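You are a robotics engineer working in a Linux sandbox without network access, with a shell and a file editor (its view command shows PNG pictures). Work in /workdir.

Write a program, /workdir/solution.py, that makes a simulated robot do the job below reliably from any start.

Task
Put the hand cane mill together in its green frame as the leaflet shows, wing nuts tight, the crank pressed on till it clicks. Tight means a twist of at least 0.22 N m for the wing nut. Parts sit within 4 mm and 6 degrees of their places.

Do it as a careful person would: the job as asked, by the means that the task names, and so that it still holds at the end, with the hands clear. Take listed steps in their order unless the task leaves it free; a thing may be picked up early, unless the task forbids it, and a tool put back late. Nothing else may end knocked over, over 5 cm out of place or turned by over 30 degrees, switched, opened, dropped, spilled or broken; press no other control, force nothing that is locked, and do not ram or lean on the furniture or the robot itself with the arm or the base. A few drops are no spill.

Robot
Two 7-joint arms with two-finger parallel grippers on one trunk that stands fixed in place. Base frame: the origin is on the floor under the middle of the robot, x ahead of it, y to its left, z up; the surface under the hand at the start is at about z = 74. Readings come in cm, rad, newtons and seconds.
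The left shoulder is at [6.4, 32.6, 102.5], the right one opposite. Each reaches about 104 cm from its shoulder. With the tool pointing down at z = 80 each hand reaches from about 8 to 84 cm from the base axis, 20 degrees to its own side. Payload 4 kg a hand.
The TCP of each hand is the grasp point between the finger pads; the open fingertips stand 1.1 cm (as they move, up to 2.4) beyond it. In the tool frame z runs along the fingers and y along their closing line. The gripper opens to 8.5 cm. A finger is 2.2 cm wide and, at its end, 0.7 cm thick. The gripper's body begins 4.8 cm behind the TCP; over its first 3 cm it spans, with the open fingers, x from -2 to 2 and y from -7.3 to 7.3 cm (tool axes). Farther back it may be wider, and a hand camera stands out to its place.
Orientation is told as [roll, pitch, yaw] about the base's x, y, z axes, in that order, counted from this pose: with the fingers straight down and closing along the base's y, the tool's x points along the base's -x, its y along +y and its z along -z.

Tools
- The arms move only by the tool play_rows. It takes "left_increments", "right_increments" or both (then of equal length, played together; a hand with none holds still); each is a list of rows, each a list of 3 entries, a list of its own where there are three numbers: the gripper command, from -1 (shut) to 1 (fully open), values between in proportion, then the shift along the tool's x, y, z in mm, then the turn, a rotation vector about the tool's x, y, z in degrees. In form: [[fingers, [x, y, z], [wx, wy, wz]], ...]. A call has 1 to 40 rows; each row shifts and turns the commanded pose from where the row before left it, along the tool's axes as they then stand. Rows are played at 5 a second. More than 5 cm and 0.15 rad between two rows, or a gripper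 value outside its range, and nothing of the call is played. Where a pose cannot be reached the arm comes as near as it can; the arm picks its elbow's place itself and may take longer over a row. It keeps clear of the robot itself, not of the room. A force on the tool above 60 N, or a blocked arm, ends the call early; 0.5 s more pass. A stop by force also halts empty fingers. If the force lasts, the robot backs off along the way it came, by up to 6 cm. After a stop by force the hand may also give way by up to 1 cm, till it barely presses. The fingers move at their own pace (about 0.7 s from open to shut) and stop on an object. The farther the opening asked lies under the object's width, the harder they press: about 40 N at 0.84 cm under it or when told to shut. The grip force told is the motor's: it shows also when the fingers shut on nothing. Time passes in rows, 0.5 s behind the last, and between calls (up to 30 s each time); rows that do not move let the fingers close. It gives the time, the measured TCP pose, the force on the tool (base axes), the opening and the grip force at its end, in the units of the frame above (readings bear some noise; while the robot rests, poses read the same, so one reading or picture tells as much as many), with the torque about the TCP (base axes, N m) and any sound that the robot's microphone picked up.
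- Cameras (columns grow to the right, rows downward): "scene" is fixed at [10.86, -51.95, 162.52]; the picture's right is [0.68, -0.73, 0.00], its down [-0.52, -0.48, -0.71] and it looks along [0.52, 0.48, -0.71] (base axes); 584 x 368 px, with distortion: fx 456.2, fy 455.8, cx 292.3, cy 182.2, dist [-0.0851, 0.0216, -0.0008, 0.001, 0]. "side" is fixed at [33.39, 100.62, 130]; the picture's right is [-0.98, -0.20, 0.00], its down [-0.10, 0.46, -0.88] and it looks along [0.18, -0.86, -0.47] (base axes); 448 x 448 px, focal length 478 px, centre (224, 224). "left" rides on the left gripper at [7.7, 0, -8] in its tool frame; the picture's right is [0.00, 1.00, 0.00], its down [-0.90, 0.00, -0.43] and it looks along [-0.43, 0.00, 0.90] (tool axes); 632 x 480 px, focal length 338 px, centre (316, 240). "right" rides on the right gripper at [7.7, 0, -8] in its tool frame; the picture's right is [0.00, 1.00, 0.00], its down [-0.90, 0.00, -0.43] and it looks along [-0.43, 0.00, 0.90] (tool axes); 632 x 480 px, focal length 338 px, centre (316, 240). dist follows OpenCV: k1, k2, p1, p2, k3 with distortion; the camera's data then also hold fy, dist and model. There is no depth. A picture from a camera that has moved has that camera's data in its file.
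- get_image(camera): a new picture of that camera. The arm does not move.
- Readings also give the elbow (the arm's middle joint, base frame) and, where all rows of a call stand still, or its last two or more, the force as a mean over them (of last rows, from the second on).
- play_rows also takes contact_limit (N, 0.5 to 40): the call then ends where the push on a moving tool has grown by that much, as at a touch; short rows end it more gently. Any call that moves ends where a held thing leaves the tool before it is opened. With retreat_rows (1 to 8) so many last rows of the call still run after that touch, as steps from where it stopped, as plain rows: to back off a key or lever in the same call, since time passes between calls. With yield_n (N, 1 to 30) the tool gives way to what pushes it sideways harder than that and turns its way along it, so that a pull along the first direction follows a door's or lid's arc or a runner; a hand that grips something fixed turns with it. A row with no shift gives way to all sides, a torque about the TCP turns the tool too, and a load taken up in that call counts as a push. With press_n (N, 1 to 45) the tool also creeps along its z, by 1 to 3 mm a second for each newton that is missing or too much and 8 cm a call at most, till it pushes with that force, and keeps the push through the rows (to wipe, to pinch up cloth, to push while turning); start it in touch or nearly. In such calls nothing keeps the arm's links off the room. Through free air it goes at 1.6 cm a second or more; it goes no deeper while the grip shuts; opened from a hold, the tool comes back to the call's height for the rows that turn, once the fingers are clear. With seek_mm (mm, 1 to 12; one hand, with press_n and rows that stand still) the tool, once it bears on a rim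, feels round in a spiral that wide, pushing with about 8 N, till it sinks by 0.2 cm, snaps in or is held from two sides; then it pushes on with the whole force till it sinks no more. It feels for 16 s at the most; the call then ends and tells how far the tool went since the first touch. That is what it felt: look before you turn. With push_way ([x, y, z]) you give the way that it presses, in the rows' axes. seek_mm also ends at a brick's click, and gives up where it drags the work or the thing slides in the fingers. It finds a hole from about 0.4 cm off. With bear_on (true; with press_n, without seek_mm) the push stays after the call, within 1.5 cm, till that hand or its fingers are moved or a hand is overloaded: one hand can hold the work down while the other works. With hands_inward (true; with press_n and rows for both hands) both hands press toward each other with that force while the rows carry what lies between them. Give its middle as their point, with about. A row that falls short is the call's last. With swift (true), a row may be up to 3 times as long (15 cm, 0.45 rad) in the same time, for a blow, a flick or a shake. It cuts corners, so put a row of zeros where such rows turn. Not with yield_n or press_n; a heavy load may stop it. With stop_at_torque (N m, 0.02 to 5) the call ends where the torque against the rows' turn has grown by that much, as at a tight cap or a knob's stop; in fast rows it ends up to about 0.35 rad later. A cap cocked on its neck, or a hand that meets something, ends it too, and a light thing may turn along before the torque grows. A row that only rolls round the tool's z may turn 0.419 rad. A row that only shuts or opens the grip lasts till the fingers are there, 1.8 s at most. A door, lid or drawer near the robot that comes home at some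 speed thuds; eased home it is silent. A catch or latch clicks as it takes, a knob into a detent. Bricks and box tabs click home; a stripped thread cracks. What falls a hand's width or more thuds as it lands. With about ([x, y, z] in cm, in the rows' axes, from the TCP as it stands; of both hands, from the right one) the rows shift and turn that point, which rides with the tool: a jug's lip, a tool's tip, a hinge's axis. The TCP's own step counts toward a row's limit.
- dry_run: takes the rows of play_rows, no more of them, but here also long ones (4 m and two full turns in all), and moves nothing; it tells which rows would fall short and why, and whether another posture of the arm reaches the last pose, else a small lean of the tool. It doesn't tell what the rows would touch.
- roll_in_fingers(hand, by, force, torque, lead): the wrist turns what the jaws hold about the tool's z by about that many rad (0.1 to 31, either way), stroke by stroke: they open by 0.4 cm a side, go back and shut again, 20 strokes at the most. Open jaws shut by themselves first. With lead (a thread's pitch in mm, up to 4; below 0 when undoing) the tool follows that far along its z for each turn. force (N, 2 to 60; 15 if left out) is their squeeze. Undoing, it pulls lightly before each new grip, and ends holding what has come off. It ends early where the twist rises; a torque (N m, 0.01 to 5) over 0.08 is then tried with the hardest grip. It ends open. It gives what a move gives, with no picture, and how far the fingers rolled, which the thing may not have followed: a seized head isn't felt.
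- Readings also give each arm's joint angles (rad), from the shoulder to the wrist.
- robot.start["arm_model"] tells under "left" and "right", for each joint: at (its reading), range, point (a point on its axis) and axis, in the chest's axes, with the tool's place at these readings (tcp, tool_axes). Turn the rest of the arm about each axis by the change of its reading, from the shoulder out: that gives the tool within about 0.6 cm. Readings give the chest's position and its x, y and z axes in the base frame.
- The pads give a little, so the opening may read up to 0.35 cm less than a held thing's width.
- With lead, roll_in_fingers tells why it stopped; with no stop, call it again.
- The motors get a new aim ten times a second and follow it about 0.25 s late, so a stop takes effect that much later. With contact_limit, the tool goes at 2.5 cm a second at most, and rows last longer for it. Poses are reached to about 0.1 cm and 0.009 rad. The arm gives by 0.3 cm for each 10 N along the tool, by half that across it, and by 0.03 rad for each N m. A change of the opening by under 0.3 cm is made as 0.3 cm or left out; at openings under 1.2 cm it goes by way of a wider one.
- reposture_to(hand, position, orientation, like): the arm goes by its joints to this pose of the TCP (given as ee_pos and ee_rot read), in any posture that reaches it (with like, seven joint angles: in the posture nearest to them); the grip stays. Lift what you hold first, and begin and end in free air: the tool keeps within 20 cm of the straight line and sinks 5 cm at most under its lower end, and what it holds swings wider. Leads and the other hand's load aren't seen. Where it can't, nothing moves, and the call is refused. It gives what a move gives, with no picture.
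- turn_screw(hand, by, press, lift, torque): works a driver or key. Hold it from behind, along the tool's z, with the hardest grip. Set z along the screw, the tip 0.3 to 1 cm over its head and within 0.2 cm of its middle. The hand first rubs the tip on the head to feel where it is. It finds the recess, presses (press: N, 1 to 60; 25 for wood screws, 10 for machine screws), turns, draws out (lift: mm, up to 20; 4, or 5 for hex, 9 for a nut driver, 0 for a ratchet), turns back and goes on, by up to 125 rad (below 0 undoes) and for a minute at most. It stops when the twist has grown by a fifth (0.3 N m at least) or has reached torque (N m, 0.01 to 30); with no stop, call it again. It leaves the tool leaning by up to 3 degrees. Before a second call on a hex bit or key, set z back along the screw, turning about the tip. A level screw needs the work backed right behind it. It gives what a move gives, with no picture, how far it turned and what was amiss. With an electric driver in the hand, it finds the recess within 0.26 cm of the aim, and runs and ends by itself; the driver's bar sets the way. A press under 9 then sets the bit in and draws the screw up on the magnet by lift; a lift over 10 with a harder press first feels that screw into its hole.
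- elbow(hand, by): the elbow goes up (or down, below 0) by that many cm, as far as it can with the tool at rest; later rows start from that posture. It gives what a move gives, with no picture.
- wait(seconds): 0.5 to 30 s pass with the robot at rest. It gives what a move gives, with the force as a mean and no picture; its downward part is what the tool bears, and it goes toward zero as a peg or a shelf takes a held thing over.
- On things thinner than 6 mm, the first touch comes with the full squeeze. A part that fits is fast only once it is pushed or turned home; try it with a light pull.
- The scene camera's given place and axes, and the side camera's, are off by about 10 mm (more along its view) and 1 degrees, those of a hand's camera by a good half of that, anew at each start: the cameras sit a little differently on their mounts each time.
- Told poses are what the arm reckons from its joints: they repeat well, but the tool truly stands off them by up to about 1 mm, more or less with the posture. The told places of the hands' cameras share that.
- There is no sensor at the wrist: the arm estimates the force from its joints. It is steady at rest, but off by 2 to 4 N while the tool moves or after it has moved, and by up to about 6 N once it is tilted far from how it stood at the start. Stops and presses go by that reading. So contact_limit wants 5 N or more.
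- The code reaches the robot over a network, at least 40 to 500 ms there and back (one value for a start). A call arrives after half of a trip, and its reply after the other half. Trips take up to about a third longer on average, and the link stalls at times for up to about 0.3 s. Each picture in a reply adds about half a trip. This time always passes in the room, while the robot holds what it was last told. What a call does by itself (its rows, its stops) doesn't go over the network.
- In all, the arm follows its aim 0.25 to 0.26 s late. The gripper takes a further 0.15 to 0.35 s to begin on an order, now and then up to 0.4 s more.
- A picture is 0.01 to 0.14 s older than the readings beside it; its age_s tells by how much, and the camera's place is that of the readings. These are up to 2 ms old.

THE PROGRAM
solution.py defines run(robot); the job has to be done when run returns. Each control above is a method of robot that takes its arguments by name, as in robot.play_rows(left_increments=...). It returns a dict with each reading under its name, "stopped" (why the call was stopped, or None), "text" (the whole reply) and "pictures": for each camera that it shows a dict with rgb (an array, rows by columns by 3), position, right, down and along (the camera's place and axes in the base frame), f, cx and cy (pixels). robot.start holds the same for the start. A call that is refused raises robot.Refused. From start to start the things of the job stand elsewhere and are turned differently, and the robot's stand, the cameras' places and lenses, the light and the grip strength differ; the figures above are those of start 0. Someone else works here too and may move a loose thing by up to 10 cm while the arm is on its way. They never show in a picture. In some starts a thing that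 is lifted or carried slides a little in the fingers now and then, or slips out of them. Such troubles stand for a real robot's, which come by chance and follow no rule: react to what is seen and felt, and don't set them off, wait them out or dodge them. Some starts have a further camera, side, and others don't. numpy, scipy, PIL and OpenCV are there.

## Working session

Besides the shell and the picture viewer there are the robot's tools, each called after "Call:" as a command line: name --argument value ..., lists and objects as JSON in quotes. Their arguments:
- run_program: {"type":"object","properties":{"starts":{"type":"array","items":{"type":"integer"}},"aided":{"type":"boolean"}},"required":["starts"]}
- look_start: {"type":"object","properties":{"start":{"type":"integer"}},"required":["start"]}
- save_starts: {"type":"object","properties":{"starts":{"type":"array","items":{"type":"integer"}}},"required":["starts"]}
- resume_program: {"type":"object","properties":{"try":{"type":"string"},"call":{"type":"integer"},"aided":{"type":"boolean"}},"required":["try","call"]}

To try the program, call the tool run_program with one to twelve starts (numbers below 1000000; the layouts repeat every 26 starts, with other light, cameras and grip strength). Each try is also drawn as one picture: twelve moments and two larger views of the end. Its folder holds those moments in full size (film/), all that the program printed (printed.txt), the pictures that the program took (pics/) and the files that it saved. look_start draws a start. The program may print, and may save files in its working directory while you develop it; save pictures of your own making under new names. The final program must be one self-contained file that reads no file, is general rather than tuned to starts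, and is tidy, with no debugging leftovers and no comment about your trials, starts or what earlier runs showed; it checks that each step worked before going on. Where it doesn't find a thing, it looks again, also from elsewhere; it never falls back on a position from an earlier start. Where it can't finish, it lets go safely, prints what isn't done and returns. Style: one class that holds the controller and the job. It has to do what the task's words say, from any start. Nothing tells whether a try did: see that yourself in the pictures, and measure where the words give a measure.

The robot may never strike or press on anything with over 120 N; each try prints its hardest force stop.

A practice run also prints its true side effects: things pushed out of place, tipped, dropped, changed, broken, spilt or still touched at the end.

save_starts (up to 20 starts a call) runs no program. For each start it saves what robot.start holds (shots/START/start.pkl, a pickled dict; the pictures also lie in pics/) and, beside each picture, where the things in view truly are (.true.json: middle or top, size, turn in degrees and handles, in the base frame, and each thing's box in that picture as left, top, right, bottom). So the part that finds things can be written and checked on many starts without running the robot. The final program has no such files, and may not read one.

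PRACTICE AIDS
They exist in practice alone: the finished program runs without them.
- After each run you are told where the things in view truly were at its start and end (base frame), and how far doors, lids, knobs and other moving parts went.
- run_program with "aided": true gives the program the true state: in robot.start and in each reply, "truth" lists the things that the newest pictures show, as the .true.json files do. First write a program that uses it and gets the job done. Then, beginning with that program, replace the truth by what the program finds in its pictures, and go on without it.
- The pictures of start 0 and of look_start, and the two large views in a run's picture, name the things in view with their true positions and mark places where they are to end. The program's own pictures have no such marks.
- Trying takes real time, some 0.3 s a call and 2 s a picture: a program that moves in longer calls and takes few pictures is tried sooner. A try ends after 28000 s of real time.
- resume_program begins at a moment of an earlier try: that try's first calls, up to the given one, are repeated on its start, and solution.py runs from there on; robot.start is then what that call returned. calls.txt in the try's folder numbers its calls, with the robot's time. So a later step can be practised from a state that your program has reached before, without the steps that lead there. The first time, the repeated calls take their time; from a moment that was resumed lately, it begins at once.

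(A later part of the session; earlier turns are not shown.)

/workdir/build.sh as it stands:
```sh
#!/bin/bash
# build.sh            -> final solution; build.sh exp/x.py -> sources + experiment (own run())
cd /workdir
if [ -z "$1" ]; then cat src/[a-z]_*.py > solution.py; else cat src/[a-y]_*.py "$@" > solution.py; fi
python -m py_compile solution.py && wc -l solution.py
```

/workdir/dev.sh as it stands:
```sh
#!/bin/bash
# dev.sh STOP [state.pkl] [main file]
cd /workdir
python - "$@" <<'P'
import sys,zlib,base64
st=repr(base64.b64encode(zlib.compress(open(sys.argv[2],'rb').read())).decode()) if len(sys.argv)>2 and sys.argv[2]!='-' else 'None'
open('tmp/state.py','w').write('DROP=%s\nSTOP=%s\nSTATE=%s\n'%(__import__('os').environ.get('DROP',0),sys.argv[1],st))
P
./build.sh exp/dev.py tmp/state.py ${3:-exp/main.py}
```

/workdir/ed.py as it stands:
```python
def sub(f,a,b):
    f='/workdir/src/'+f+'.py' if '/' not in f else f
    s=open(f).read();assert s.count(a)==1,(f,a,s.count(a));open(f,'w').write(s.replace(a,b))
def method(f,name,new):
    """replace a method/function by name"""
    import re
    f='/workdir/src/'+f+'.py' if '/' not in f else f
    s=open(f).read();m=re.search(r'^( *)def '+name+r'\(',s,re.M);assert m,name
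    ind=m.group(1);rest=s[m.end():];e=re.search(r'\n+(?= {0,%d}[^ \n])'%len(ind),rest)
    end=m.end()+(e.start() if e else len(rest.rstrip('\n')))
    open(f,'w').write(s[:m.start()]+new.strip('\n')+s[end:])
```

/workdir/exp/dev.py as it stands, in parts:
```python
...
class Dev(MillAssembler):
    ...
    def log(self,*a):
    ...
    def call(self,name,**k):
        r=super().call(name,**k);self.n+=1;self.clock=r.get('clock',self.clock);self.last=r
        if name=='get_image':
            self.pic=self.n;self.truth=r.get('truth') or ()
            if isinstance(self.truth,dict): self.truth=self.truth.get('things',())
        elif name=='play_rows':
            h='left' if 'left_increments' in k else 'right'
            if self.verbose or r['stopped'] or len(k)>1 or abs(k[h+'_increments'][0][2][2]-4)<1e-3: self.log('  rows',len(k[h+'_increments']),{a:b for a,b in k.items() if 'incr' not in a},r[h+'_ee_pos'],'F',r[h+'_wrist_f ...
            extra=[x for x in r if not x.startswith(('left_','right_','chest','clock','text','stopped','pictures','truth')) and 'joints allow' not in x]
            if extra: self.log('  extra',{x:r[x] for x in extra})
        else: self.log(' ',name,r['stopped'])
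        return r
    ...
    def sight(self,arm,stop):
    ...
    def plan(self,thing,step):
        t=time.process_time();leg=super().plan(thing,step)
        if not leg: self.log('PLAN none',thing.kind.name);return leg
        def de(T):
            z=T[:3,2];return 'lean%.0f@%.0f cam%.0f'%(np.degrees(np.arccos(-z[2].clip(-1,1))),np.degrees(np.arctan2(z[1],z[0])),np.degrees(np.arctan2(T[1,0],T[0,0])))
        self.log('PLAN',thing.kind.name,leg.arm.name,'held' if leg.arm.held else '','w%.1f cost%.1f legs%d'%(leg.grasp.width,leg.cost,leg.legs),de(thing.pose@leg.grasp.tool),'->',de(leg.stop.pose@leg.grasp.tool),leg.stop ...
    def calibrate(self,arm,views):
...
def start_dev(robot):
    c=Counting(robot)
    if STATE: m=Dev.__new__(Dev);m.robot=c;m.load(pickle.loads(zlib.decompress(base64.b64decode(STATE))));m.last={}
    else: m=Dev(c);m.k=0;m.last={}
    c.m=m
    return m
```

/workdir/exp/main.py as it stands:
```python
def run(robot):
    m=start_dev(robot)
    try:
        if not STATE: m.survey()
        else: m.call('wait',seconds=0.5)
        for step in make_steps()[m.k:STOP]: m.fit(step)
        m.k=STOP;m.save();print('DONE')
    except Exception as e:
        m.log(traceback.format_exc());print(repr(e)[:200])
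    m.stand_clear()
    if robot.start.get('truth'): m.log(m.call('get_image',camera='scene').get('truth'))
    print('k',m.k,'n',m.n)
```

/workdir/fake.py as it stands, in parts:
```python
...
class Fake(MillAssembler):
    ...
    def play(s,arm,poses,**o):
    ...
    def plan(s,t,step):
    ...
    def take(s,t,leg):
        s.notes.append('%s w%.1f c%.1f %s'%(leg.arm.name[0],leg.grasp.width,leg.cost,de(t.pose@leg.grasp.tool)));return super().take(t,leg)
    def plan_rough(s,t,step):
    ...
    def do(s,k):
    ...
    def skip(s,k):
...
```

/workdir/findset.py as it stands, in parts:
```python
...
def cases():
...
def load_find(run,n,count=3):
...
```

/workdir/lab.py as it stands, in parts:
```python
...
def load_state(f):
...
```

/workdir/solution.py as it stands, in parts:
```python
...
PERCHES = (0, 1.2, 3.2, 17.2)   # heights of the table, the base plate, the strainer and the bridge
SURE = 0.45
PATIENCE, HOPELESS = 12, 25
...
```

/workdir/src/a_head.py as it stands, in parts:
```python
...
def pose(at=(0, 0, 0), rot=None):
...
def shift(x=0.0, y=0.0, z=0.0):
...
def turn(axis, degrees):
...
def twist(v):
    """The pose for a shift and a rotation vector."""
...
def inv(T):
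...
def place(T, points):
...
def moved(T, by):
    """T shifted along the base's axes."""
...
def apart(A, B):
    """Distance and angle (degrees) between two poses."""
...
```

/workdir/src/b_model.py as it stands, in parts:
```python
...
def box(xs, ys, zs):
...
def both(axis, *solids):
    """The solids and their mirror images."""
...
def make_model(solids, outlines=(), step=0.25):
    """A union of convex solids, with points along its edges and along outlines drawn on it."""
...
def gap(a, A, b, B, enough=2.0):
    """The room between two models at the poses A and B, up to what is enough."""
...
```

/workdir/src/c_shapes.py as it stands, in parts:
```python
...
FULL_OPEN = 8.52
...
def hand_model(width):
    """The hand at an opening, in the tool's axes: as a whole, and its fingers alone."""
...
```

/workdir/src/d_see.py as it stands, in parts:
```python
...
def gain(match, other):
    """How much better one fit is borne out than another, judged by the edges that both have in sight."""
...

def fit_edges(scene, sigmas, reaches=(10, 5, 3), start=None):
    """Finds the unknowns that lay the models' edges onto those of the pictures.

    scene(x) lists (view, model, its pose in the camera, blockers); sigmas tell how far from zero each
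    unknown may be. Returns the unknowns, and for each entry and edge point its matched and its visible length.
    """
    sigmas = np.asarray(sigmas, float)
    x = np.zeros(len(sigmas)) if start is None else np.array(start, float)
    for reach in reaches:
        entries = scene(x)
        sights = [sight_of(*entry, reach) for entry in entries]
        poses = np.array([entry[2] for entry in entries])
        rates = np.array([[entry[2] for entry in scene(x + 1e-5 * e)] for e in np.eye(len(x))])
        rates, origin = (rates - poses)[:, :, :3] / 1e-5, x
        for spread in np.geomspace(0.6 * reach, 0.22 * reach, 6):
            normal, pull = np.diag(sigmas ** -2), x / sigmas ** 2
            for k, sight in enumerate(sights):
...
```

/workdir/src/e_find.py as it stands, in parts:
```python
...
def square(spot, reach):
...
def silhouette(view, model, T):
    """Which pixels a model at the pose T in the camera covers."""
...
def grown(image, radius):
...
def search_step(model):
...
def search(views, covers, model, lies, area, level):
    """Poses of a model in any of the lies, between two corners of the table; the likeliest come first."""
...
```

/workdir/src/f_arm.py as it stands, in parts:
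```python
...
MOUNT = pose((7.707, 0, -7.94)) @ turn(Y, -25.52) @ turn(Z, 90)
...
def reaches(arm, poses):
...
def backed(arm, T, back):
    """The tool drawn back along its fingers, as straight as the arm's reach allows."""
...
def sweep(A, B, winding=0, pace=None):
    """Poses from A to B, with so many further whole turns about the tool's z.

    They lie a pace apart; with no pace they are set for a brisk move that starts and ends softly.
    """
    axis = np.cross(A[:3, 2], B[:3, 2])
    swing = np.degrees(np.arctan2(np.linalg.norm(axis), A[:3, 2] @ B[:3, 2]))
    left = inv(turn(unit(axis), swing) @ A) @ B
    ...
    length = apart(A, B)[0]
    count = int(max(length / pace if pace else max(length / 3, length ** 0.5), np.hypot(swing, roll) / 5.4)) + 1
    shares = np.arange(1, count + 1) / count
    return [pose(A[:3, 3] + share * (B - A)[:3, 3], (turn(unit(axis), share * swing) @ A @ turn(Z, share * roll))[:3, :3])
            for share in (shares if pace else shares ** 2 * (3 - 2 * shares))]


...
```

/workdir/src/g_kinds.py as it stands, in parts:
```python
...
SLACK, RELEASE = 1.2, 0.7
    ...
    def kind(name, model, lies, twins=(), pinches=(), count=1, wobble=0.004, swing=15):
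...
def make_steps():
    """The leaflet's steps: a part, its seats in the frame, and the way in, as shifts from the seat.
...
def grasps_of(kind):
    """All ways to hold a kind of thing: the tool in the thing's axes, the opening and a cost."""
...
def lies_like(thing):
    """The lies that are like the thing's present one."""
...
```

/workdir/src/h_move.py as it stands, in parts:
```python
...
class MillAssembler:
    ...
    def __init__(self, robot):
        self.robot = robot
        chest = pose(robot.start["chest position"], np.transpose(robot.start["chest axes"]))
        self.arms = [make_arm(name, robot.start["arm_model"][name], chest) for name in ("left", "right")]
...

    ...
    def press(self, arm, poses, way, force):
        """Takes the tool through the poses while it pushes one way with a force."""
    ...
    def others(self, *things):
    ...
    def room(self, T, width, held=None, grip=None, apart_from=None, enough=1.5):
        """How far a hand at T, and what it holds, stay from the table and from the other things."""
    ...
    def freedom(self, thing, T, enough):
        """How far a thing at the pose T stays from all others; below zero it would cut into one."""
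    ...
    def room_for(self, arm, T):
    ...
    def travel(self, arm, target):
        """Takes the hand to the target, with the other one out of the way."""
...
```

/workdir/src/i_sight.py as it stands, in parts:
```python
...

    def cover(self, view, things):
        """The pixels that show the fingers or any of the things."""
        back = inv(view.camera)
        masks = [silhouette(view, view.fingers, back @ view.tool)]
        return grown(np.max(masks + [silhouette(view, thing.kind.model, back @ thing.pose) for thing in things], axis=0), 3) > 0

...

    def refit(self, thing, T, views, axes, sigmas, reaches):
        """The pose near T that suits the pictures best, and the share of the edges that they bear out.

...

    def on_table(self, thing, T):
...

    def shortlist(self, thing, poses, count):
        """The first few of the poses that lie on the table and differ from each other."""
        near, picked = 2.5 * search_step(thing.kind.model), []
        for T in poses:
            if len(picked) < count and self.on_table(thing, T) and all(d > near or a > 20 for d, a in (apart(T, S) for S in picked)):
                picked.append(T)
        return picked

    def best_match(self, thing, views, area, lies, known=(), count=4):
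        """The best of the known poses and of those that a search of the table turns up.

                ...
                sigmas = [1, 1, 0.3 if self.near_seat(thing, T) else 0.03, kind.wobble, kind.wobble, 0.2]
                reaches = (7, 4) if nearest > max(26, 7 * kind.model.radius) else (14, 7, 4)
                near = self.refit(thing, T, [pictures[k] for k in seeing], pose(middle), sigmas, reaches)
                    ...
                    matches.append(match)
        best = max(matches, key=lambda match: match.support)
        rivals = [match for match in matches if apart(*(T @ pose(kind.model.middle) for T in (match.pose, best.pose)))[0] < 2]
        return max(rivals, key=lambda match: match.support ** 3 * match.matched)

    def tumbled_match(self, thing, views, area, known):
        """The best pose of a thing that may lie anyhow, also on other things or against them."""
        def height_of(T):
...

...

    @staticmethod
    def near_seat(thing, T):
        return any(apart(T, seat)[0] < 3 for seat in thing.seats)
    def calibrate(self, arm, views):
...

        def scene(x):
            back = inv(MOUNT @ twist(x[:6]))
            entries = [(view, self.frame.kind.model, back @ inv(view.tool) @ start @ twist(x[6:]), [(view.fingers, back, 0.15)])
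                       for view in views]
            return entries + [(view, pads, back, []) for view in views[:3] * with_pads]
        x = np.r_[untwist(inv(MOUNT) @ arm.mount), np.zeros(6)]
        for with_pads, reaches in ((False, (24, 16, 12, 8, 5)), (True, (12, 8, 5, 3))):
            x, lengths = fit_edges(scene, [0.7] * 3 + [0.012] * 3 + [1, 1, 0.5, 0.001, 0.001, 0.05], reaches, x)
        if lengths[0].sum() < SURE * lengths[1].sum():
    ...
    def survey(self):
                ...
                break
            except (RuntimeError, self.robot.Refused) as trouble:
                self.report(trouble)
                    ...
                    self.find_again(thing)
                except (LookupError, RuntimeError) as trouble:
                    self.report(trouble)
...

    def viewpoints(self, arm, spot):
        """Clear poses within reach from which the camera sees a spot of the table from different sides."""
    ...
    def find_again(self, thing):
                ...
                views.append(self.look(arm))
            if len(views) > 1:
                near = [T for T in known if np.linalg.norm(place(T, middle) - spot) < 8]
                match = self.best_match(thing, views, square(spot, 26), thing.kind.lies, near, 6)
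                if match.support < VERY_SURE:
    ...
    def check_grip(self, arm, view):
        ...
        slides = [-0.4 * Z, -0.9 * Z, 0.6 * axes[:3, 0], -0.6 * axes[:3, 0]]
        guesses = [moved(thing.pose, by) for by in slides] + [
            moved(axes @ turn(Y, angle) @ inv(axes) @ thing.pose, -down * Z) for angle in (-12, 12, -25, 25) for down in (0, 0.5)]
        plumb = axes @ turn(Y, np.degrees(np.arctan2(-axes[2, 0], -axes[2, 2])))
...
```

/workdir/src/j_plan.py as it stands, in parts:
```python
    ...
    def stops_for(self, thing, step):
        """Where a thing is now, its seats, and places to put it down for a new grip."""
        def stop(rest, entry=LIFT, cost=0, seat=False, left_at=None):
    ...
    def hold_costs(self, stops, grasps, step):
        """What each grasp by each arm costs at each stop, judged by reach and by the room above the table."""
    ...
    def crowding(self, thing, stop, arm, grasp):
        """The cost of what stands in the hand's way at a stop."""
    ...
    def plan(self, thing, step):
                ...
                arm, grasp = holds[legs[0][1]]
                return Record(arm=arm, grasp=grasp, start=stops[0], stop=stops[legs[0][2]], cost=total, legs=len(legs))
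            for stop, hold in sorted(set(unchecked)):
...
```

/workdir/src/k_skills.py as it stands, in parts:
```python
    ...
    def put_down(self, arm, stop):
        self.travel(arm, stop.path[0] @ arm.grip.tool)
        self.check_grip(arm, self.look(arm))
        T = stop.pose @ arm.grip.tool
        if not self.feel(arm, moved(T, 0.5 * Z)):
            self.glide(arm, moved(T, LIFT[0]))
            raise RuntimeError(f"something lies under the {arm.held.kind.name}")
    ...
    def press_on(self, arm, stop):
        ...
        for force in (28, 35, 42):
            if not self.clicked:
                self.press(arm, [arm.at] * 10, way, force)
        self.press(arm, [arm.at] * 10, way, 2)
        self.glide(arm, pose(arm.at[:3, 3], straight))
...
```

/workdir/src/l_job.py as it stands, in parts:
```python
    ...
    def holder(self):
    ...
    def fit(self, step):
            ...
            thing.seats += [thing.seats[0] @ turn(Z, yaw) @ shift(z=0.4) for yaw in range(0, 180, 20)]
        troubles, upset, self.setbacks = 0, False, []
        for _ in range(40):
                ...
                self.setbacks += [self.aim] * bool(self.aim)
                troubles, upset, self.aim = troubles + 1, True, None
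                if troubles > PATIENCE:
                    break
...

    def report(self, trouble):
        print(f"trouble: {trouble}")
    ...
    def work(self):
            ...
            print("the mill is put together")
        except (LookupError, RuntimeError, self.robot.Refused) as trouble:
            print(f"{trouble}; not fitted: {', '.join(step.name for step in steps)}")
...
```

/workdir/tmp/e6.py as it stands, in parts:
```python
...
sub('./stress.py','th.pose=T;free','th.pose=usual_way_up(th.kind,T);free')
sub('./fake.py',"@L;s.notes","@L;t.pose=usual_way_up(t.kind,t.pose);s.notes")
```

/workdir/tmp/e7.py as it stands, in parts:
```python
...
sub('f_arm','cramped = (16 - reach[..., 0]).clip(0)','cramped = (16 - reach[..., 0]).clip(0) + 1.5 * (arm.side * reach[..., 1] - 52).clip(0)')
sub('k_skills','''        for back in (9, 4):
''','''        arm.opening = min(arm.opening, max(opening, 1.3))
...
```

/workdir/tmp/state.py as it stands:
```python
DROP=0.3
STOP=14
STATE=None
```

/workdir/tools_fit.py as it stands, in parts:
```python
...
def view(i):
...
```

```bash
cd /workdir && sed -i 's/s0314/s0315/;s/s0111/s0112/' tmp/f7.py; export OMP_NUM_THREADS=1; python -c "exec(open('tmp/f7.py').read())"
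```

```text
runs/035_start28 ('left', 0.28, np.float64(13.228763201615608), 2, 'lean70@-50 cam53') 1.297029989000002
rough ('right', 0.28, 'lean58@53 cam-50')
runs/035_start47 None 0.47859727000000163
rough None
```

```bash
cd /workdir && cat > tmp/f8.py <<'E'
from findset import *
run,n,s,k='runs/035_start47',185,'s0186',2
M=load_state(run+'/'+s+'.pkl');M.setbacks=[];t=[t for t in M.things if t.kind.name=='short roller'][0];step=make_steps()[k]
print(t.pose, M.freedom(t,t.pose,2))
G=grasps_of(t.kind);G=[g for g in G if g.width<2];print(len(G))
here=M.stops_for(t,step)[0][0];print([ (T-t.pose)[:3,3] for T in here.path])
c=M.hold_costs([here],G,step)[0];holds=list(itertools.product(M.arms,G))
for cost,(a,g) in sorted(zip(c,holds),key=lambda e:e[0])[:14]:
    T=t.pose@g.tool;print('%.1f'%cost,a.name,de(T),(T[:3,3]-t.pose[:3,3]).round(1),M.crowding(t,here,a,g),[round(M.room(backed(a,T,b),g.width+SLACK,apart_from=t),2) for b in (0,2,4,9)])
E
python -c "exec(open('tmp/f8.py').read())"
```

```text
[[ 1.     0.02   0.    85.512]
 [-0.02   0.999 -0.028  9.974]
 [-0.001  0.028  1.    76.299]
 [ 0.     0.     0.     1.   ]] -1.5492637157440186
20
[array([0., 0., 2.]), array([0., 0., 0.])]
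4.7 left lean30@2 cam-91 [-0.8  5.8  1.8] inf [-0.66, 1.08, 1.5, 1.5]
4.7 left lean30@2 cam89 [-0.8  5.8  1.8] inf [-0.66, 1.08, 1.5, 1.5]
inf left lean2@91 cam89 [0.1 5.8 2. ] inf [-1.41, -0.39, 0.63, 1.5]
inf left lean15@5 cam89 [-0.4  5.8  2. ] inf [-0.99, 0.44, 1.5, 1.5]
inf left lean15@173 cam89 [0.6 5.7 1.9] inf [0.67, 1.21, 1.5, 1.5]
inf left lean30@176 cam89 [1.  5.7 1.8] inf [1.5, 1.5, 1.5, 1.5]
inf left lean2@91 cam-91 [0.1 5.8 2. ] inf [-1.41, -0.39, 0.63, 1.5]
inf left lean15@5 cam-91 [-0.4  5.8  2. ] inf [-0.99, 0.44, 1.5, 1.5]
inf left lean15@173 cam-91 [0.6 5.7 1.9] inf [0.67, 1.21, 1.5, 1.5]
inf left lean30@176 cam-91 [1.  5.7 1.8] inf [1.5, 1.5, 1.5, 1.5]
inf left lean178@-89 cam-91 [ 0.1  5.9 -1.7] inf [np.float64(-35.59), np.float64(-37.59), np.float64(-39.59), np.float64(-44.59)]
inf left lean150@-178 cam-91 [ 1.   5.8 -1.4] inf [np.float64(-33.44), np.float64(-35.17), np.float64(-36.9), np.float64(-41.23)]
inf left lean165@-175 cam-91 [ 0.6  5.8 -1.6] inf [np.float64(-35.76), np.float64(-37.69), np.float64(-39.62), np.float64(-44.45)]
inf left lean165@-7 cam-91 [-0.4  5.9 -1.6] inf [np.float64(-35.75), np.float64(-37.68), np.float64(-39.61), np.float64(-44.44)]
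```

```bash
cd /workdir && python - <<'E'
from ed import *
sub('i_sight','''    def viewpoints(self''','''    def follow_stands(self, views):
        """Follows the leaflet and the roller rest if a falling part has pushed them."""
        for thing in self.others(self.frame):
            if not thing.kind.pinches:
                axes = pose(place(thing.pose, thing.kind.model.middle))
                steady = self.refit(thing, thing.pose, views, axes, [0.1] * 3 + [0.004] * 3, (5, 3))
                match = self.refit(thing, thing.pose, views, axes, [1, 1, 0.03, 0.004, 0.004, 0.1], (24, 14, 7, 4, 3))
                if match.support > SURE and gain(match, steady) > 0.14:
                    thing.pose = match.pose

    def viewpoints(self''')
sub('i_sight','''            if len(views) > 1:
''','''            if len(views) > 1:
                self.follow_stands(views)
''')
E
cat > tmp/f9.py <<'E'
from findset import *
import sys
C=cases();C=[c for c in C if c[0][5:8] in('035','034') and c[3]>1]
seen=set();sel=[]
for c in C:
    if c[0].endswith('035_start47') and c[1]<200 or len([x for x in sel if x[0]==c[0]])<5: sel.append(c)
for c in sel[int(sys.argv[1])::2]:
    m,views,th,d=load_find(c[0],c[1],c[3]);old=[t.pose for t in m.things];m.follow_stands(views)
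    ch=[(t.kind.name,(t.pose-o)[:3,3].round(2),round(apart(t.pose,o)[1],1)) for t,o in zip(m.things,old) if t.pose is not o]
    if ch: print(c[0][5:],c[1],c[2],ch,flush=True)
print(len(sel))
E
export OMP_NUM_THREADS=1; for i in 0 1; do python -c "exec(open('tmp/f9.py').read())" $i > tmp/o$i.txt 2>&1 & done; wait; cat tmp/o0.txt tmp/o1.txt
```

```text
034_start33 202 tall block [('roller rest', array([1.66, 0.04, 0.06]), np.float64(0.8))]
035_start47 131 short roller [('leaflet', array([ 1.35,  0.08, -0.02]), np.float64(2.5)), ('roller rest', array([-0.87,  0.63, -0.03]), np.float64(2.1))]
035_start47 149 short roller [('leaflet', array([1.28, 1.35, 0.15]), np.float64(3.2)), ('roller rest', array([-0.83,  0.68, -0.01]), np.float64(2.5))]
035_start47 167 short roller [('roller rest', array([-0.82,  0.65,  0.  ]), np.float64(1.8))]
035_start47 185 short roller [('leaflet', array([ 1.19,  0.1 , -0.05]), np.float64(2.6))]
63
034_start33 152 short roller [('roller rest', array([0.53, 0.04, 0.03]), np.float64(0.9))]
035_start47 122 short roller [('leaflet', array([1.36, 0.08, 0.03]), np.float64(2.5)), ('roller rest', array([-0.84,  0.63, -0.03]), np.float64(2.0))]
035_start47 140 short roller [('leaflet', array([2.14, 0.12, 0.  ]), np.float64(0.1)), ('roller rest', array([-0.89,  0.63,  0.  ]), np.float64(2.1))]
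035_start47 158 short roller [('roller rest', array([-0.91,  0.58, -0.03]), np.float64(2.2))]
035_start47 176 short roller [('leaflet', array([-0.15,  0.48,  0.  ]), np.float64(4.7))]
035_start47 195 short roller [('leaflet', array([1.23, 0.08, 0.03]), np.float64(2.3))]
63
```

```bash
cd /workdir && python - <<'E'
from ed import *
sub('k_skills','''        self.travel(arm, stop.path[0] @ arm.grip.tool)
        path = self.sight(arm, stop)
''','''        self.travel(arm, stop.path[0] @ arm.grip.tool)
        if name == "crank":     # the wrist bears its push best with the elbow high
            self.call("elbow", hand=arm.name, by=20)
        path = self.sight(arm, stop)
''')
sub('k_skills','''            if not self.clicked:
                self.press(arm, [arm.at] * 10, way, force)
''','''            if not self.press(arm, [arm.at] * 10, way, force) or self.clicked:
                break
''')
sub('exp/dev.py',"else: self.log(' ',name,r['stopped'])","else: self.log(' ',name,r['stopped'],*([r['text'][:150],r[k['hand']+'_joint angles']] if name=='elbow' else []))")
E
./dev.sh 14 runs/035_start45/s0727.pkl
```

```text
1868 solution.py
```

Call:
resume_program --try "035_start45" --call 727

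```text
start 45: the program ran to its end; ended at 1289 s after 21 calls; force stops 0; side effects: none; picture: runs/036_start45/film.png
truly, at the start (base frame, cm): juice pan middle [69.6, 15.6, 75.6], turned -100.0 degrees; pulp strainer middle [86.5, 34.2, 75.4], turned -85.0 degrees; short roller middle [54.4, 29.1, 77.6], turned -163.0 degrees; long roller middle [47.0, 25.3, 77.6], turned -163.0 degrees; tall bearing block middle [46.7, 12.9, 76.3], turned -95.0 degrees; short bearing block middle [42.9, -11.7, 75.6], turned 21.0 degrees; tall bearing block middle [41.1, -23.3, 76.3], turned -96.0 degrees; short bearing block middle [62.5, -27.9, 75.6], turned -61.0 degrees; gear guard middle [51.1, -21.5, 79.5], turned 114.0 degrees; top bridge middle [79.3, -4.5, 75.3], turned -60.0 degrees; feed chute middle [64.5, -19.3, 75.0], turned 175.0 degrees; wing nut middle [47.8, -12.9, 74.6], turned -50.0 degrees; wing nut middle [47.1, 1.0, 74.6], turned -137.0 degrees; mill crank middle [78.3, -37.6, 75.2], turned 7.0 degrees; roller rest middle [50.7, 27.1, 75.9], turned -73.0 degrees
truly, at the end (base frame, cm): juice pan middle [62.7, 0.1, 76.6], turned -90.0 degrees; pulp strainer middle [62.8, 0.0, 78.6], turned -90.0 degrees; short roller middle [64.0, 0.8, 82.5], turned -180.0 degrees; long roller middle [64.0, -0.5, 87.1], turned -180.0 degrees; tall bearing block middle [64.0, 5.6, 84.8], turned -90.0 degrees; short bearing block middle [64.0, 5.6, 88.8], turned 90.0 degrees; tall bearing block middle [64.0, -5.6, 84.8], turned -90.0 degrees; short bearing block middle [64.0, -5.6, 88.8], turned -90.0 degrees; gear guard middle [64.0, 9.1, 84.7], turned -90.0 degrees; top bridge middle [63.9, 0.0, 91.8], turned -90.0 degrees; feed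 chute middle [58.2, 0.1, 85.0], turned -90.0 degrees; wing nut middle [62.1, -5.6, 92.3], turned 129.0 degrees; wing nut middle [65.9, 5.6, 92.3], turned 140.0 degrees; mill crank middle [64.3, -12.0, 82.9], turned 0.0 degrees; roller rest middle [50.7, 27.1, 75.9], turned -73.0 degrees
DONE
k 14 n 748
```

```bash
cd /workdir; grep -v "drift\|STATE" runs/036_start45/log.txt | cut -c1-290; ./dev.sh 9 runs/035_start28/s0315.pkl
```

```text
728 t1256   wait None
728 t1256 PLAN crank right held w2.4 cost4.3 legs1 lean15@123 cam123 -> lean21@46 cam94 [63.98 -7.82 87.08] cpu0.6
730 t1259  route right True [ 63.55 -13.56  88.78] err [0.13 0.59] cpu0.0 3s [-0.26  0.84 -0.9   1.51  0.69  0.76  0.83]
731 t1261   elbow None clock: 1261.2
left_ee_pos: [56.22, 51.94, 102.1]
left_ee_rot: [-0.01, 0.26, -2.796]
left_wrist_force: [-0.4, 0.8, 1.4]
left_wrist_torque: [-0.18, -0.1 [0.03, 0.682, -0.325, 1.525, 0.028, 0.646, 1.326]
732 t1261  grip crank q0.80 L705 d [ 0. -0. -0.] [-0.02 -0.   -0.  ] w 2.4
732 t1261  off seat [ 0.12 -4.97  0.02] [-0.14 -0.37 -0.49]
733 t1264   rows 7 {'contact_limit': 8} [63.43, -10.45, 88.83] F [-0.7, -2.8, -4.3] T 0.03 w 2.4 
734 t1264  grip crank q0.80 L654 d [-0. -0. -0.] [-0.01 -0.   -0.  ] w 2.4
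734 t1264  off seat [-0.01 -1.92  0.06] [ 0.12 -0.06 -0.02]
735 t1266   rows 8 {'contact_limit': 8} [63.45, -8.49, 88.78] F [0.3, -4.5, -3.4] T -0.03 w 2.4 
736 t1266  grip crank q0.72 L457 d [ 0. -0.  0.] [ 0.02  0.01 -0.01] w 2.4
736 t1266  off seat [ 0.01  0.12 -0.07] [0.12 0.04 0.  ]
737 t1269   rows 10 {'press_n': 28, 'push_way': [0.9649173314206365, -0.0018409774790728542, 0.2625474325260089]} [63.64, -8.16, 88.74] F [-4.4, -28.0, 2.0] T 0.03 w 2.4 
738 t1272   rows 10 {'press_n': 35, 'push_way': [0.9729335304500207, -0.008201796411773307, 0.23093955023269305]} [63.63, -8.09, 88.74] F [-7.8, -35.1, 4.3] T 0.07 w 2.4 
738 t1272   extra {'heard': 'snap'}
739 t1274   rows 10 {'press_n': 2, 'push_way': [0.9761390621615526, -0.00707227559193649, 0.21703113656873158]} [63.55, -8.23, 88.76] F [0.8, -1.1, 0.5] T -0.13 w 2.4 
743 t1282   wait None
744 t1282 SITS crank True q0.73 L396 [0.03 0.06 0.02] [  0.28 100.8   -0.22]
746 t1288  route right True [ 56.   -52.   101.95] err [0.11 0.24] cpu0.0 6s [-0.19  0.38  0.26  1.51 -0.13  1.    0.13]
748 t1289  route left True [ 56.    52.   101.95] err [0.03 0.29] cpu0.0 1s [-0.18  0.38  0.26  1.52 -0.13  0.99  0.13]
1868 solution.py
```

Call:
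resume_program --try "035_start28" --call 315

```text
start 28: the program ran to its end; ended at 648 s after 57 calls; force stops 0; side effects: none; picture: runs/037_start28/film.png
truly, at the start (base frame, cm): juice pan middle [72.0, 13.3, 75.6], turned 81.0 degrees; pulp strainer middle [73.7, 28.8, 75.4], turned -69.0 degrees; short roller middle [58.9, 26.8, 77.6], turned -170.0 degrees; long roller middle [51.1, 24.0, 77.6], turned -170.0 degrees; tall bearing block middle [36.5, -17.0, 76.3], turned -152.0 degrees; short bearing block middle [42.5, -45.3, 75.6], turned -50.0 degrees; tall bearing block middle [54.7, -42.1, 76.3], turned -32.0 degrees; short bearing block middle [45.5, -11.0, 75.6], turned 47.0 degrees; gear guard middle [75.1, -16.2, 79.5], turned 103.0 degrees; top bridge middle [38.9, -27.3, 75.3], turned 22.0 degrees; feed chute middle [88.6, -48.6, 75.0], turned -99.0 degrees; wing nut middle [53.1, -8.6, 74.6], turned -103.0 degrees; wing nut middle [59.1, -28.5, 74.6], turned 96.0 degrees; mill crank middle [68.2, -38.8, 75.2], turned 2.0 degrees; roller rest middle [55.0, 25.3, 75.9], turned -80.0 degrees
truly, at the end (base frame, cm): juice pan middle [62.9, -5.0, 76.6], turned 90.0 degrees; pulp strainer middle [62.8, -5.0, 78.6], turned -90.0 degrees; short roller middle [64.0, -4.2, 82.5], turned 180.0 degrees; long roller middle [64.0, -5.7, 87.1], turned 180.0 degrees; tall bearing block middle [64.0, 0.6, 84.8], turned 90.0 degrees; short bearing block middle [64.0, -10.6, 88.8], turned 90.0 degrees; tall bearing block middle [64.0, -10.6, 84.8], turned -90.0 degrees; short bearing block middle [64.0, 0.7, 88.8], turned -91.0 degrees; gear guard middle [64.1, 4.0, 84.7], turned -90.0 degrees; top bridge middle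 [38.9, -27.3, 75.3], turned 22.0 degrees; feed chute middle [88.6, -48.6, 75.0], turned -99.0 degrees; wing nut middle [53.1, -8.6, 74.6], turned -103.0 degrees; wing nut middle [59.1, -28.5, 74.6], turned 96.0 degrees; mill crank middle [68.2, -38.8, 75.2], turned 2.0 degrees; roller rest middle [55.0, 25.3, 75.9], turned -80.0 degrees
DONE
k 9 n 372
```

```bash
cd /workdir && cat src/[a-z]_*.py > tmp/final.py && awk 'length>125{print length": "FNR": "$0}' tmp/final.py | cut -c1-175; python - <<'E'
import ast,re
s=open('/workdir/tmp/final.py').read();t=ast.parse(s)
names=[n.name for n in ast.walk(t) if isinstance(n,ast.FunctionDef)]+[x.id for n in t.body if isinstance(n,ast.Assign) for x in ast.walk(n.targets[0]) if isinstance(x,ast.Name)]
print('unused',[n for n in names if len(re.findall(r'\b'+n+r'\b',s))<2])
kw={k.arg for n in ast.walk(t) if isinstance(n,ast.Call) and getattr(n.func,'id','')=='Record' for k in n.keywords if k.arg}
at={n.attr for n in ast.walk(t) if isinstance(n,ast.Attribute) and isinstance(n.ctx,ast.Load)}
print('fields never read',kw-at,{n.attr for n in ast.walk(t) if isinstance(n,ast.Attribute) and isinstance(n.ctx,ast.Store)}-at)
for f in ast.walk(t):
    if isinstance(f,ast.FunctionDef):
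        used={n.id for n in ast.walk(f) if isinstance(n,ast.Name) and isinstance(n.ctx,ast.Load)}
        un=[a.arg for a in f.args.args if a.arg not in used]+[n.id for n in ast.walk(f) if isinstance(n,ast.Name) and isinstance(n.ctx,ast.Store) and n.id not in used and n.id!='_']
        if un: print(f.name,un)
print('no doc',[f.name for f in ast.walk(t) if isinstance(f,ast.FunctionDef) and not ast.get_docstring(f)])
E
```

```text
126: 312:     return make_model([box((-6.8, 6.8), (-7, 7), (0, 0.5))] + both(1, box((-6, 6), (5.1, 6.1), (0.5, 2.9)), *both(0, *stops)))
126: 436: TABLE = np.array([(-40.5, -68.5), (40, 68.5)])   # two corners, from the frame that is bolted to it, a little inside its edges
129: 715:               ((0, -0.06, 10.4), Y, 4.07, 0.8, 1.2)] + [((x, -1.3, z), X, 0.28, 0.7, 4) for x in (2.95, -2.95) for z in (3, 7)]),
135: 720:              + [pinch for y in (2.855, -2.855) for pinch in (((-1.3, y, 1.3), Y, 0.21, 0.6, 0.8), ((0, y, 1.45), X, 5.66, 0.6, 1.2))]),
154: 722:              [((0, -0.5, 0), X, 2.4, 0.8, 0), ((0, -0.25, 0), X, 2.4, 0.6, 0.2), ((3.2, -2.05, 0), Y, 0.6, 0.7, 1.0), ((8.5, -5, 0), X, 2.34, 0.8, 1.5)]),
126: 727:              [((0, 0, 1.7), Y, 0.3, 0.3, 0)] + [((0, 0, 1.5), place(turn(Z, roll), X), 3.4, 0.32, 0.3) for roll in (11, -11)],
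128: 758:         for (at, axis, width, depth, cost), angle, flip in itertools.product(kind.pinches, range(0, 360, kind.swing), (0, 180)):
126: 926:             needed = min(1.4, *(0.7 * room - 0.05 + 0.12 * max(np.dot(apart(T, end), (1, 0.1)) - 3, 0) for end, room in ends))
126: 978:         ways = [pose(T[:3, 3] + 6 * Z, arm.at[:3, :3]), pose(above, plumb), pose(T[:3, 3] + 12 * arm.side * Y + 6 * Z, plumb)]
134: 1002:         return [(view.fingers, back @ view.tool, 0.1)] + [(other.kind.model, back @ other.pose, 0.03) for other in self.others(thing)]
128: 1008:         return grown(np.max(masks + [silhouette(view, thing.kind.model, back @ thing.pose) for thing in things], axis=0), 3) > 0
133: 1044:             if len(picked) < count and self.on_table(thing, T) and all(d > near or a > 20 for d, a in (apart(T, S) for S in picked)):
132: 1056:         found = [T for lie in lies for T in self.shortlist(thing, search(bare, covers, kind.model, [lie], area, self.level), count)]
126: 1072:         rivals = [match for match in matches if apart(*(T @ pose(kind.model.middle) for T in (match.pose, best.pose)))[0] < 2]
137: 1083:         found = [T for height in PERCHES for T in self.shortlist(thing, search(bare, covers, model, lies, area, self.level + height), 8)]
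135: 1086:         matches = [self.refit(thing, T, bare, pose(place(T, model.middle)), [1, 1, 1, 0.2, 0.2, 0.2], (12, 9, 7, 4, 3)) for T in found]
128: 1105:             entries = [(view, self.frame.kind.model, back @ inv(view.tool) @ start @ twist(x[6:]), [(view.fingers, back, 0.15)])
129: 1175:         return self.best_match(thing, views, square(place(thing.pose, thing.kind.model.middle), 2.5), lies_like(thing), known, 3)
129: 1208:             yield from itertools.islice((T for T in poses if reaches(arm, [T])[0] and self.room(T, FULL_OPEN, enough=4) >= 4), 1)
130: 1244:         best = steady = self.refit(thing, T, [view], axes, doubt * np.repeat((1, 0.13), 3), (8, 5, 3) if doubt > 0.03 else (4, 3))
130: 1258:             moved(axes @ turn(Y, angle) @ inv(axes) @ thing.pose, -down * Z) for angle in (-12, 12, -25, 25) for down in (0, 0.5)]
129: 1292:             return min(self.freedom(thing, moved(thing.pose, aside + up * Z), 0.7) for up in (0.6, 2, 4, 6)) - 0.15 * aside.any()
127: 1303:             return Record(rest=rest, pose=T, path=[moved(rest if seat else T, by) for by in entry] + [T], cost=cost, seat=seat)
130: 1380:             costs[0], checked[0] = [0 if arm is holder and grasp is holder.grip.planned else np.inf for arm, grasp in holds], True
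138: 1554:         return self.play(arm, [arm.at @ turn(Z, degrees * k / count) @ shift(z=sink * k / count) for k in range(1, count + 1)], **options)
unused ['__init__']
fields never read {'rgb', 'legs'} set()
cover ['self']
report ['self']
no doc ['pose', 'shift', 'turn', 'untwist', 'inv', 'place', 'between', 'azimuth', 'unit', 'box', 'circle', 'frame_model', 'pan_model', 'strainer_model', 'roller_model', 'block_model', 'guard_model', 'bridge_model', 'chute_model', 'nut_model', 'crank_model', 'leaflet_model', 'in_picture', 'square', 'grown', 'search_step', 'reaches', 'through', 'rows_for', 'run', 'link', 'corner', 'lowered', 'kind', 'roller', 'block', 'step', '__init__', 'call', 'take_readings', 'set_tool', 'set_fingers', 'others', 'room_for', 'reposture', 'look', 'look_from', 'on_table', 'near_seat', 'let_go', 'put_down', 'holder', 'report', 'work', 'clear', 'leaving', 'height_of', 'scene', 'overhead', 'room', 'stop', 'room']
```

```bash
cd /workdir && python - <<'E'
from ed import *
s=open('src/a_head.py').read().rstrip('\n')+'\n';open('src/a_head.py','w').write(s)
sub('c_shapes','''    return make_model([box((-6.8, 6.8), (-7, 7), (0, 0.5))] + both(1, box((-6, 6), (5.1, 6.1), (0.5, 2.9)), *both(0, *stops)))''',
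'''    rails = both(1, box((-6, 6), (5.1, 6.1), (0.5, 2.9)), *both(0, *stops))
    return make_model([box((-6.8, 6.8), (-7, 7), (0, 0.5))] + rails)''')
sub('e_find','''# two corners, from the frame that is bolted to it, a little inside its edges''','''# just inside two of its corners, from the frame that is bolted to it''')
sub('g_kinds','''              ((0, -0.06, 10.4), Y, 4.07, 0.8, 1.2)] + [((x, -1.3, z), X, 0.28, 0.7, 4) for x in (2.95, -2.95) for z in (3, 7)]),''',
'''              ((0, -0.06, 10.4), Y, 4.07, 0.8, 1.2)]
             + [((x, -1.3, z), X, 0.28, 0.7, 4) for x in (2.95, -2.95) for z in (3, 7)]),''')
sub('g_kinds','''             + [pinch for y in (2.855, -2.855) for pinch in (((-1.3, y, 1.3), Y, 0.21, 0.6, 0.8), ((0, y, 1.45), X, 5.66, 0.6, 1.2))]),''',
'''             + [((-1.3, y, 1.3), Y, 0.21, 0.6, 0.8) for y in (2.855, -2.855)]
             + [((0, y, 1.45), X, 5.66, 0.6, 1.2) for y in (2.855, -2.855)]),''')
sub('g_kinds''','''0.6, 0.2), ((3.2, -2.05, 0), Y, 0.6, 0.7, 1.0), ((8.5''','''0.6, 0.2), ((3.2, -2.05, 0), Y, 0.6, 0.7, 1.0),
              ((8.5''')
sub('g_kinds','''             [((0, 0, 1.7), Y, 0.3, 0.3, 0)] + [((0, 0, 1.5), place(turn(Z, roll), X), 3.4, 0.32, 0.3) for roll in (11, -11)],
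             2, 0.01, 5)]''','''             [((0, 0, 1.7), Y, 0.3, 0.3, 0)]
             + [((0, 0, 1.5), place(turn(Z, roll), X), 3.4, 0.32, 0.3) for roll in (11, -11)],
             count=2, wobble=0.01, swing=5)]''')
sub('g_kinds','''        for (at, axis, width, depth, cost), angle, flip in itertools.product(kind.pinches, range(0, 360, kind.swing), (0, 180)):
''','''        for pinch, angle, flip in itertools.product(kind.pinches, range(0, 360, kind.swing), (0, 180)):
            at, axis, width, depth, cost = pinch
''')
sub('h_move','''            needed = min(1.4, *(0.7 * room - 0.05 + 0.12 * max(np.dot(apart(T, end), (1, 0.1)) - 3, 0) for end, room in ends))
            return self.room_for(arm, T) >= needed''','''            needs = [0.7 * room - 0.05 + 0.12 * max(np.dot(apart(T, end), (1, 0.1)) - 3, 0) for end, room in ends]
            return self.room_for(arm, T) >= min(1.4, *needs)''')
sub('h_move','''pose(above, plumb), pose(T[:3, 3] + 12''','''pose(above, plumb),
                pose(T[:3, 3] + 12''')
sub('i_sight','''        return [(view.fingers, back @ view.tool, 0.1)] + [(other.kind.model, back @ other.pose, 0.03) for other in self.others(thing)]''',
'''        things = [(other.kind.model, back @ other.pose, 0.03) for other in self.others(thing)]
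        return [(view.fingers, back @ view.tool, 0.1)] + things''')
sub('i_sight','''    def cover(self, view, things):''','''    @staticmethod
    def cover(view, things):''')
sub('i_sight','''        masks = [silhouette(view, view.fingers, back @ view.tool)]
        return grown(np.max(masks + [silhouette(view, thing.kind.model, back @ thing.pose) for thing in things], axis=0), 3) > 0''',
'''        bodies = [(view.fingers, view.tool)] + [(thing.kind.model, thing.pose) for thing in things]
        return grown(np.max([silhouette(view, model, back @ T) for model, T in bodies], axis=0), 3) > 0''')
method('i_sight','shortlist','''    def shortlist(self, thing, poses, count):
        """The first few of the poses that lie on the table and differ from each other."""
        near, picked = 2.5 * search_step(thing.kind.model), []
        for T in poses:
            if self.on_table(thing, T) and all(d > near or a > 20 for d, a in (apart(T, other) for other in picked)):
                picked.append(T)
                if len(picked) == count:
                    break
        return picked''')
sub('i_sight','''        found = [T for lie in lies for T in self.shortlist(thing, search(bare, covers, kind.model, [lie], area, self.level), count)]''',
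'''        found = [T for lie in lies
                 for T in self.shortlist(thing, search(bare, covers, kind.model, [lie], area, self.level), count)]''')
sub('i_sight','''        best = max(matches, key=lambda match: match.support)
        rivals = [match for match in matches if apart(*(T @ pose(kind.model.middle) for T in (match.pose, best.pose)))[0] < 2]''',
'''        spot = place(max(matches, key=lambda match: match.support).pose, kind.model.middle)
        rivals = [match for match in matches if np.linalg.norm(place(match.pose, kind.model.middle) - spot) < 2]''')
sub('i_sight','''        found = [T for height in PERCHES for T in self.shortlist(''','''        found = [T for height in PERCHES
                 for T in self.shortlist(''')
sub('i_sight','''        matches = [self.refit(thing, T, bare, pose(place(T, model.middle)), [1, 1, 1, 0.2, 0.2, 0.2], (12, 9, 7, 4, 3)) for T in found]''',
'''        matches = [self.refit(thing, T, bare, pose(place(T, model.middle)), [1] * 3 + [0.2] * 3, (12, 9, 7, 4, 3))
                   for T in found]''')
sub('i_sight','''        """The best pose of a thing that may lie anyhow, also on other things or against them."""''','''        """The best pose of a thing that may lie anyhow, also on other things or against them, or tilted from a known pose."""''')
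sub('i_sight','''            back = inv(MOUNT @ twist(x[:6]))
            entries = [(view, self.frame.kind.model, back @ inv(view.tool) @ start @ twist(x[6:]), [(view.fingers, back, 0.15)])
''','''            back, frame = inv(MOUNT @ twist(x[:6])), start @ twist(x[6:])
            entries = [(view, self.frame.kind.model, back @ inv(view.tool) @ frame, [(view.fingers, back, 0.15)])
''')
sub('i_sight','''        return self.best_match(thing, views, square(place(thing.pose, thing.kind.model.middle), 2.5), lies_like(thing), known, 3)''',
'''        area = square(place(thing.pose, thing.kind.model.middle), 2.5)
        return self.best_match(thing, views, area, lies_like(thing), known, 3)''')
sub('i_sight','''            yield from itertools.islice((T for T in poses if reaches(arm, [T])[0] and self.room(T, FULL_OPEN, enough=4) >= 4), 1)''',
'''            clear = (T for T in poses if reaches(arm, [T])[0] and self.room(T, FULL_OPEN, enough=4) >= 4)
            yield from itertools.islice(clear, 1)''')
sub('i_sight','''        best = steady = self.refit(thing, T, [view], axes, doubt * np.repeat((1, 0.13), 3), (8, 5, 3) if doubt > 0.03 else (4, 3))''',
'''        radii = (8, 5, 3) if doubt > 0.03 else (4, 3)
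        best = steady = self.refit(thing, T, [view], axes, doubt * np.repeat((1, 0.13), 3), radii)''')
sub('i_sight','''        guesses = [moved(thing.pose, by) for by in slides] + [
            moved(axes @ turn(Y, angle) @ inv(axes) @ thing.pose, -down * Z) for angle in (-12, 12, -25, 25) for down in (0, 0.5)]''',
'''        swung = [axes @ turn(Y, angle) @ inv(axes) @ thing.pose for angle in (-12, 12, -25, 25)]
        guesses = [moved(thing.pose, by) for by in slides] + [moved(T, -down * Z) for T in swung for down in (0, 0.5)]''')
sub('j_plan','''            return min(self.freedom(thing, moved(thing.pose, aside + up * Z), 0.7) for up in (0.6, 2, 4, 6)) - 0.15 * aside.any()''',
'''            way = [moved(thing.pose, aside + up * Z) for up in (0.6, 2, 4, 6)]
            return min(self.freedom(thing, T, 0.7) for T in way) - 0.15 * aside.any()''')
sub('j_plan','''            return Record(rest=rest, pose=T, path=[moved(rest if seat else T, by) for by in entry] + [T], cost=cost, seat=seat)''',
'''            path = [moved(rest if seat else T, by) for by in entry] + [T]
            return Record(rest=rest, pose=T, path=path, cost=cost, seat=seat)''')
sub('j_plan','''            costs[0], checked[0] = [0 if arm is holder and grasp is holder.grip.planned else np.inf for arm, grasp in holds], True''',
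'''            costs[0] = [0 if arm is holder and grasp is holder.grip.planned else np.inf for arm, grasp in holds]
            checked[0] = True''')
sub('j_plan',''', stop=stops[legs[0][2]], cost=total, legs=len(legs))''',''', stop=stops[legs[0][2]])''')
sub('k_skills','''        return self.play(arm, [arm.at @ turn(Z, degrees * k / count) @ shift(z=sink * k / count) for k in range(1, count + 1)], **options)''',
'''        shares = np.arange(1, count + 1) / count
        return self.play(arm, [arm.at @ turn(Z, degrees * share) @ shift(z=sink * share) for share in shares], **options)''')
sub('l_job','''    def report(self, trouble):''','''    @staticmethod
    def report(trouble):''')
sub('h_move','''        self.robot = robot
''','''        self.robot, self.troubles = robot, (RuntimeError, ValueError, robot.Refused)
''')
import re
for f in ('l_job','i_sight'):
    s=open(f'src/{f}.py').read()
    s=s.replace('except (RuntimeError, self.robot.Refused) as','except self.troubles as').replace('except (LookupError, RuntimeError, self.robot.Refused) as','except (LookupError, *self.troubles) as').replace('except (LookupError, RuntimeError) as','except (LookupError, *self.troubles) as')
    open(f'src/{f}.py','w').write(s)
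sub('l_job','''        troubles, upset, self.setbacks = 0, False, []''','''        failures, upset, self.setbacks = 0, False, []''')
sub('l_job','''                troubles, upset, self.aim = troubles + 1, True, None
                if troubles > PATIENCE:''','''                failures, upset, self.aim = failures + 1, True, None
                if failures > PATIENCE:''')
sub('exp/dev.py',"'w%.1f cost%.1f legs%d'%(leg.grasp.width,leg.cost,leg.legs)","'w%.1f'%leg.grasp.width")
sub('exp/dev.py',"m.robot=c;m.load","m.robot=c;m.troubles=(RuntimeError,ValueError,robot.Refused);m.load")
sub('./fake.py',"w%.1f c%.1f %s'%(leg.arm.name[0],leg.grasp.width,leg.cost,","w%.1f %s'%(leg.arm.name[0],leg.grasp.width,")
E
sed -i 's/reaches=(10, 5, 3)/radii=(10, 5, 3)/; s/for reach in reaches:/for reach in radii:/' src/d_see.py
python - <<'E'
import re
s=open('/workdir/src/i_sight.py').read()
s=s.replace('sigmas, reaches)','sigmas, radii)').replace('reaches = (7, 4) if','radii = (7, 4) if').replace('for with_pads, reaches in','for with_pads, radii in').replace('0.05], reaches, x)','0.05], radii, x)')
open('/workdir/src/i_sight.py','w').write(s)
E
grep -n "reaches" src/d_see.py src/i_sight.py | cut -c1-150; cat src/[a-z]_*.py > tmp/final.py; awk 'length>125{print length": "FNR": "$0}' tmp/final.py | cut -c1-175; python -m pyflakes tmp/final.py 2>&1 | head; sed -n '/def fit_edges/,/"""$/p' src/d_see.py | head -8
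```

```text
src/i_sight.py:232:            clear = (T for T in poses if reaches(arm, [T])[0] and self.room(T, FULL_OPEN, enough=4) >= 4)
126: 1087:         """The best pose of a thing that may lie anyhow, also on other things or against them, or tilted from a known pose."""
python3.13: No module named pyflakes
def fit_edges(scene, sigmas, radii=(10, 5, 3), start=None):
    """Finds the unknowns that lay the models' edges onto those of the pictures.

    scene(x) lists (view, model, its pose in the camera, blockers); sigmas tell how far from zero each
    unknown may be. Returns the unknowns, and for each entry and edge point its matched and its visible length.
    """
```

```bash
cd /workdir && python - <<'E'
from ed import *
sub('i_sight','''The best pose of a thing that may lie anyhow, also on other things or against them, or tilted from a known pose.''','''The best pose of a thing that may lie anyhow: on other things, against them, or tilted from a known pose.''')
sub('d_see','''    unknown may be. Returns the unknowns, and for each entry and edge point its matched and its visible length.
''','''    unknown may be, and radii within how many pixels each round looks for edges. Returns the unknowns, and for
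    each entry and edge point its matched and its visible length.
''')
E
cat > tmp/f7.py <<'E'
from findset import *
for run,n,s,k in (('runs/035_start47',185,'s0112',2),):
    m,views,th,d=load_find(run,n,3);v=views[0].camera;spot=(v[:3,3]+v[:3,2]*(m.level-v[2,3])/v[2,2])[:2];m.follow_stands(views)
    a=m.best_match(th,views,square(spot,26),th.kind.lies,[],6)
    idx=[t is th for t in m.things].index(True)
    M=load_state(run+'/'+s+'.pkl');t=M.things[idx];t.pose=a.pose;M.setbacks=[];M.things[1].pose=m.things[1].pose;print(a.support,M.freedom(t,t.pose,2))
    for arm in M.arms: arm.held=None
    step=make_steps()[k];t0=time.process_time();leg=M.plan(t,step)
    print(run,leg and (leg.arm.name,leg.grasp.width,de(t.pose@leg.grasp.tool),leg.stop.pose[:3,3]),time.process_time()-t0)
    leg=M.plan_rough(t,step);print('rough',leg and (leg.arm.name,leg.grasp.width,de(t.pose@leg.grasp.tool)))
E
export OMP_NUM_THREADS=1; python -c "exec(open('tmp/f7.py').read())" & (timeout 300 python fake.py 0 9 5 | cut -c1-200); wait
```

```text
0.6198474295070298 -0.10352665185928345
runs/035_start47 None 0.6983340100000004
rough ('left', 1.18, 'lean30@1 cam-91')
0 ok  feed chute [array([ 88., -21.])] r w5.7 lean30@-6 cam-6 | r w5.9 lean0@0 cam150 3s
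9 ok  short block [array([ 79., -48.])] r w3.0 lean45@44 cam-136 | r w2.1 lean0@0 cam30 4s
9 ok  gear guard [array([ 71., -42.])] r w6.2 lean0@0 cam-21 | r w6.2 lean30@60 cam60 3s
9 ok  top bridge [array([76., -6.])] r w1.0 lean30@89 cam-91 | HIT-0.16 0s
5 ok  top bridge [array([ 71., -18.])] r w1.0 lean15@12 cam12 | HIT-0.16 0s
5 ok  wing nut [array([52., -0.])] nudge | r w2.6 lean0@123 cam150 | aside[ 51. -35.] | r w3.4 lean1@-14 cam166 | l w0.3 lean0@0 cam-90 5s
```

```bash
cd /workdir && cat > tmp/h1.py <<'E'
from lab import *
import fake,traceback
class F(fake.Fake):
    def play(s,arm,poses,**o):
        if not o and len(poses)>1:
            r=[s.room_for(arm,T) for T in poses]
            if min(r)<-.05:
                T=poses[int(np.argmin(r))];print([f.name for f in traceback.extract_stack()[-5:-1]],np.round(r,2),T[:3,3],arm.held and arm.held.kind.name,arm.opening,[(t.kind.name,round(gap(hand_model(round(arm.opening,1)).whole,T,t.kind.model,t.pose),2)) for t in s.things if gap(hand_model(round(arm.opening,1)).whole,T,t.kind.model,t.pose)<.2])
        return super().play(arm,poses,**o)
m=F(5)
for k in range(9): m.skip(k)
print(m.do(9))
E
python -c "exec(open('tmp/h1.py').read())"
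```

```text
(True, 'r w1.0 lean15@12 cam12 2s')
```

```bash
cd /workdir && sed -i 's/for k in range(9): m.skip(k)/for k in range(8): m.skip(k)\nprint(m.do(8))/' tmp/h1.py && python -c "exec(open('tmp/h1.py').read())" | cut -c1-600
```

```text
(True, 'r w6.2 lean30@-13 cam-13 3s')
['take', 'take', 'travel', 'follow_route'] [-0.16  0.71  0.73  0.9   1.39  1.5   1.5   1.5   1.5   1.5   1.5   1.5   1.5   1.5   1.5   1.5   1.5   1.5   1.5   1.5   1.5 ] [64.     5.566 94.636] None 2.24 [('frame', -0.16)]
(True, 'r w1.0 lean15@12 cam12 | HIT-0.16 2s')
```

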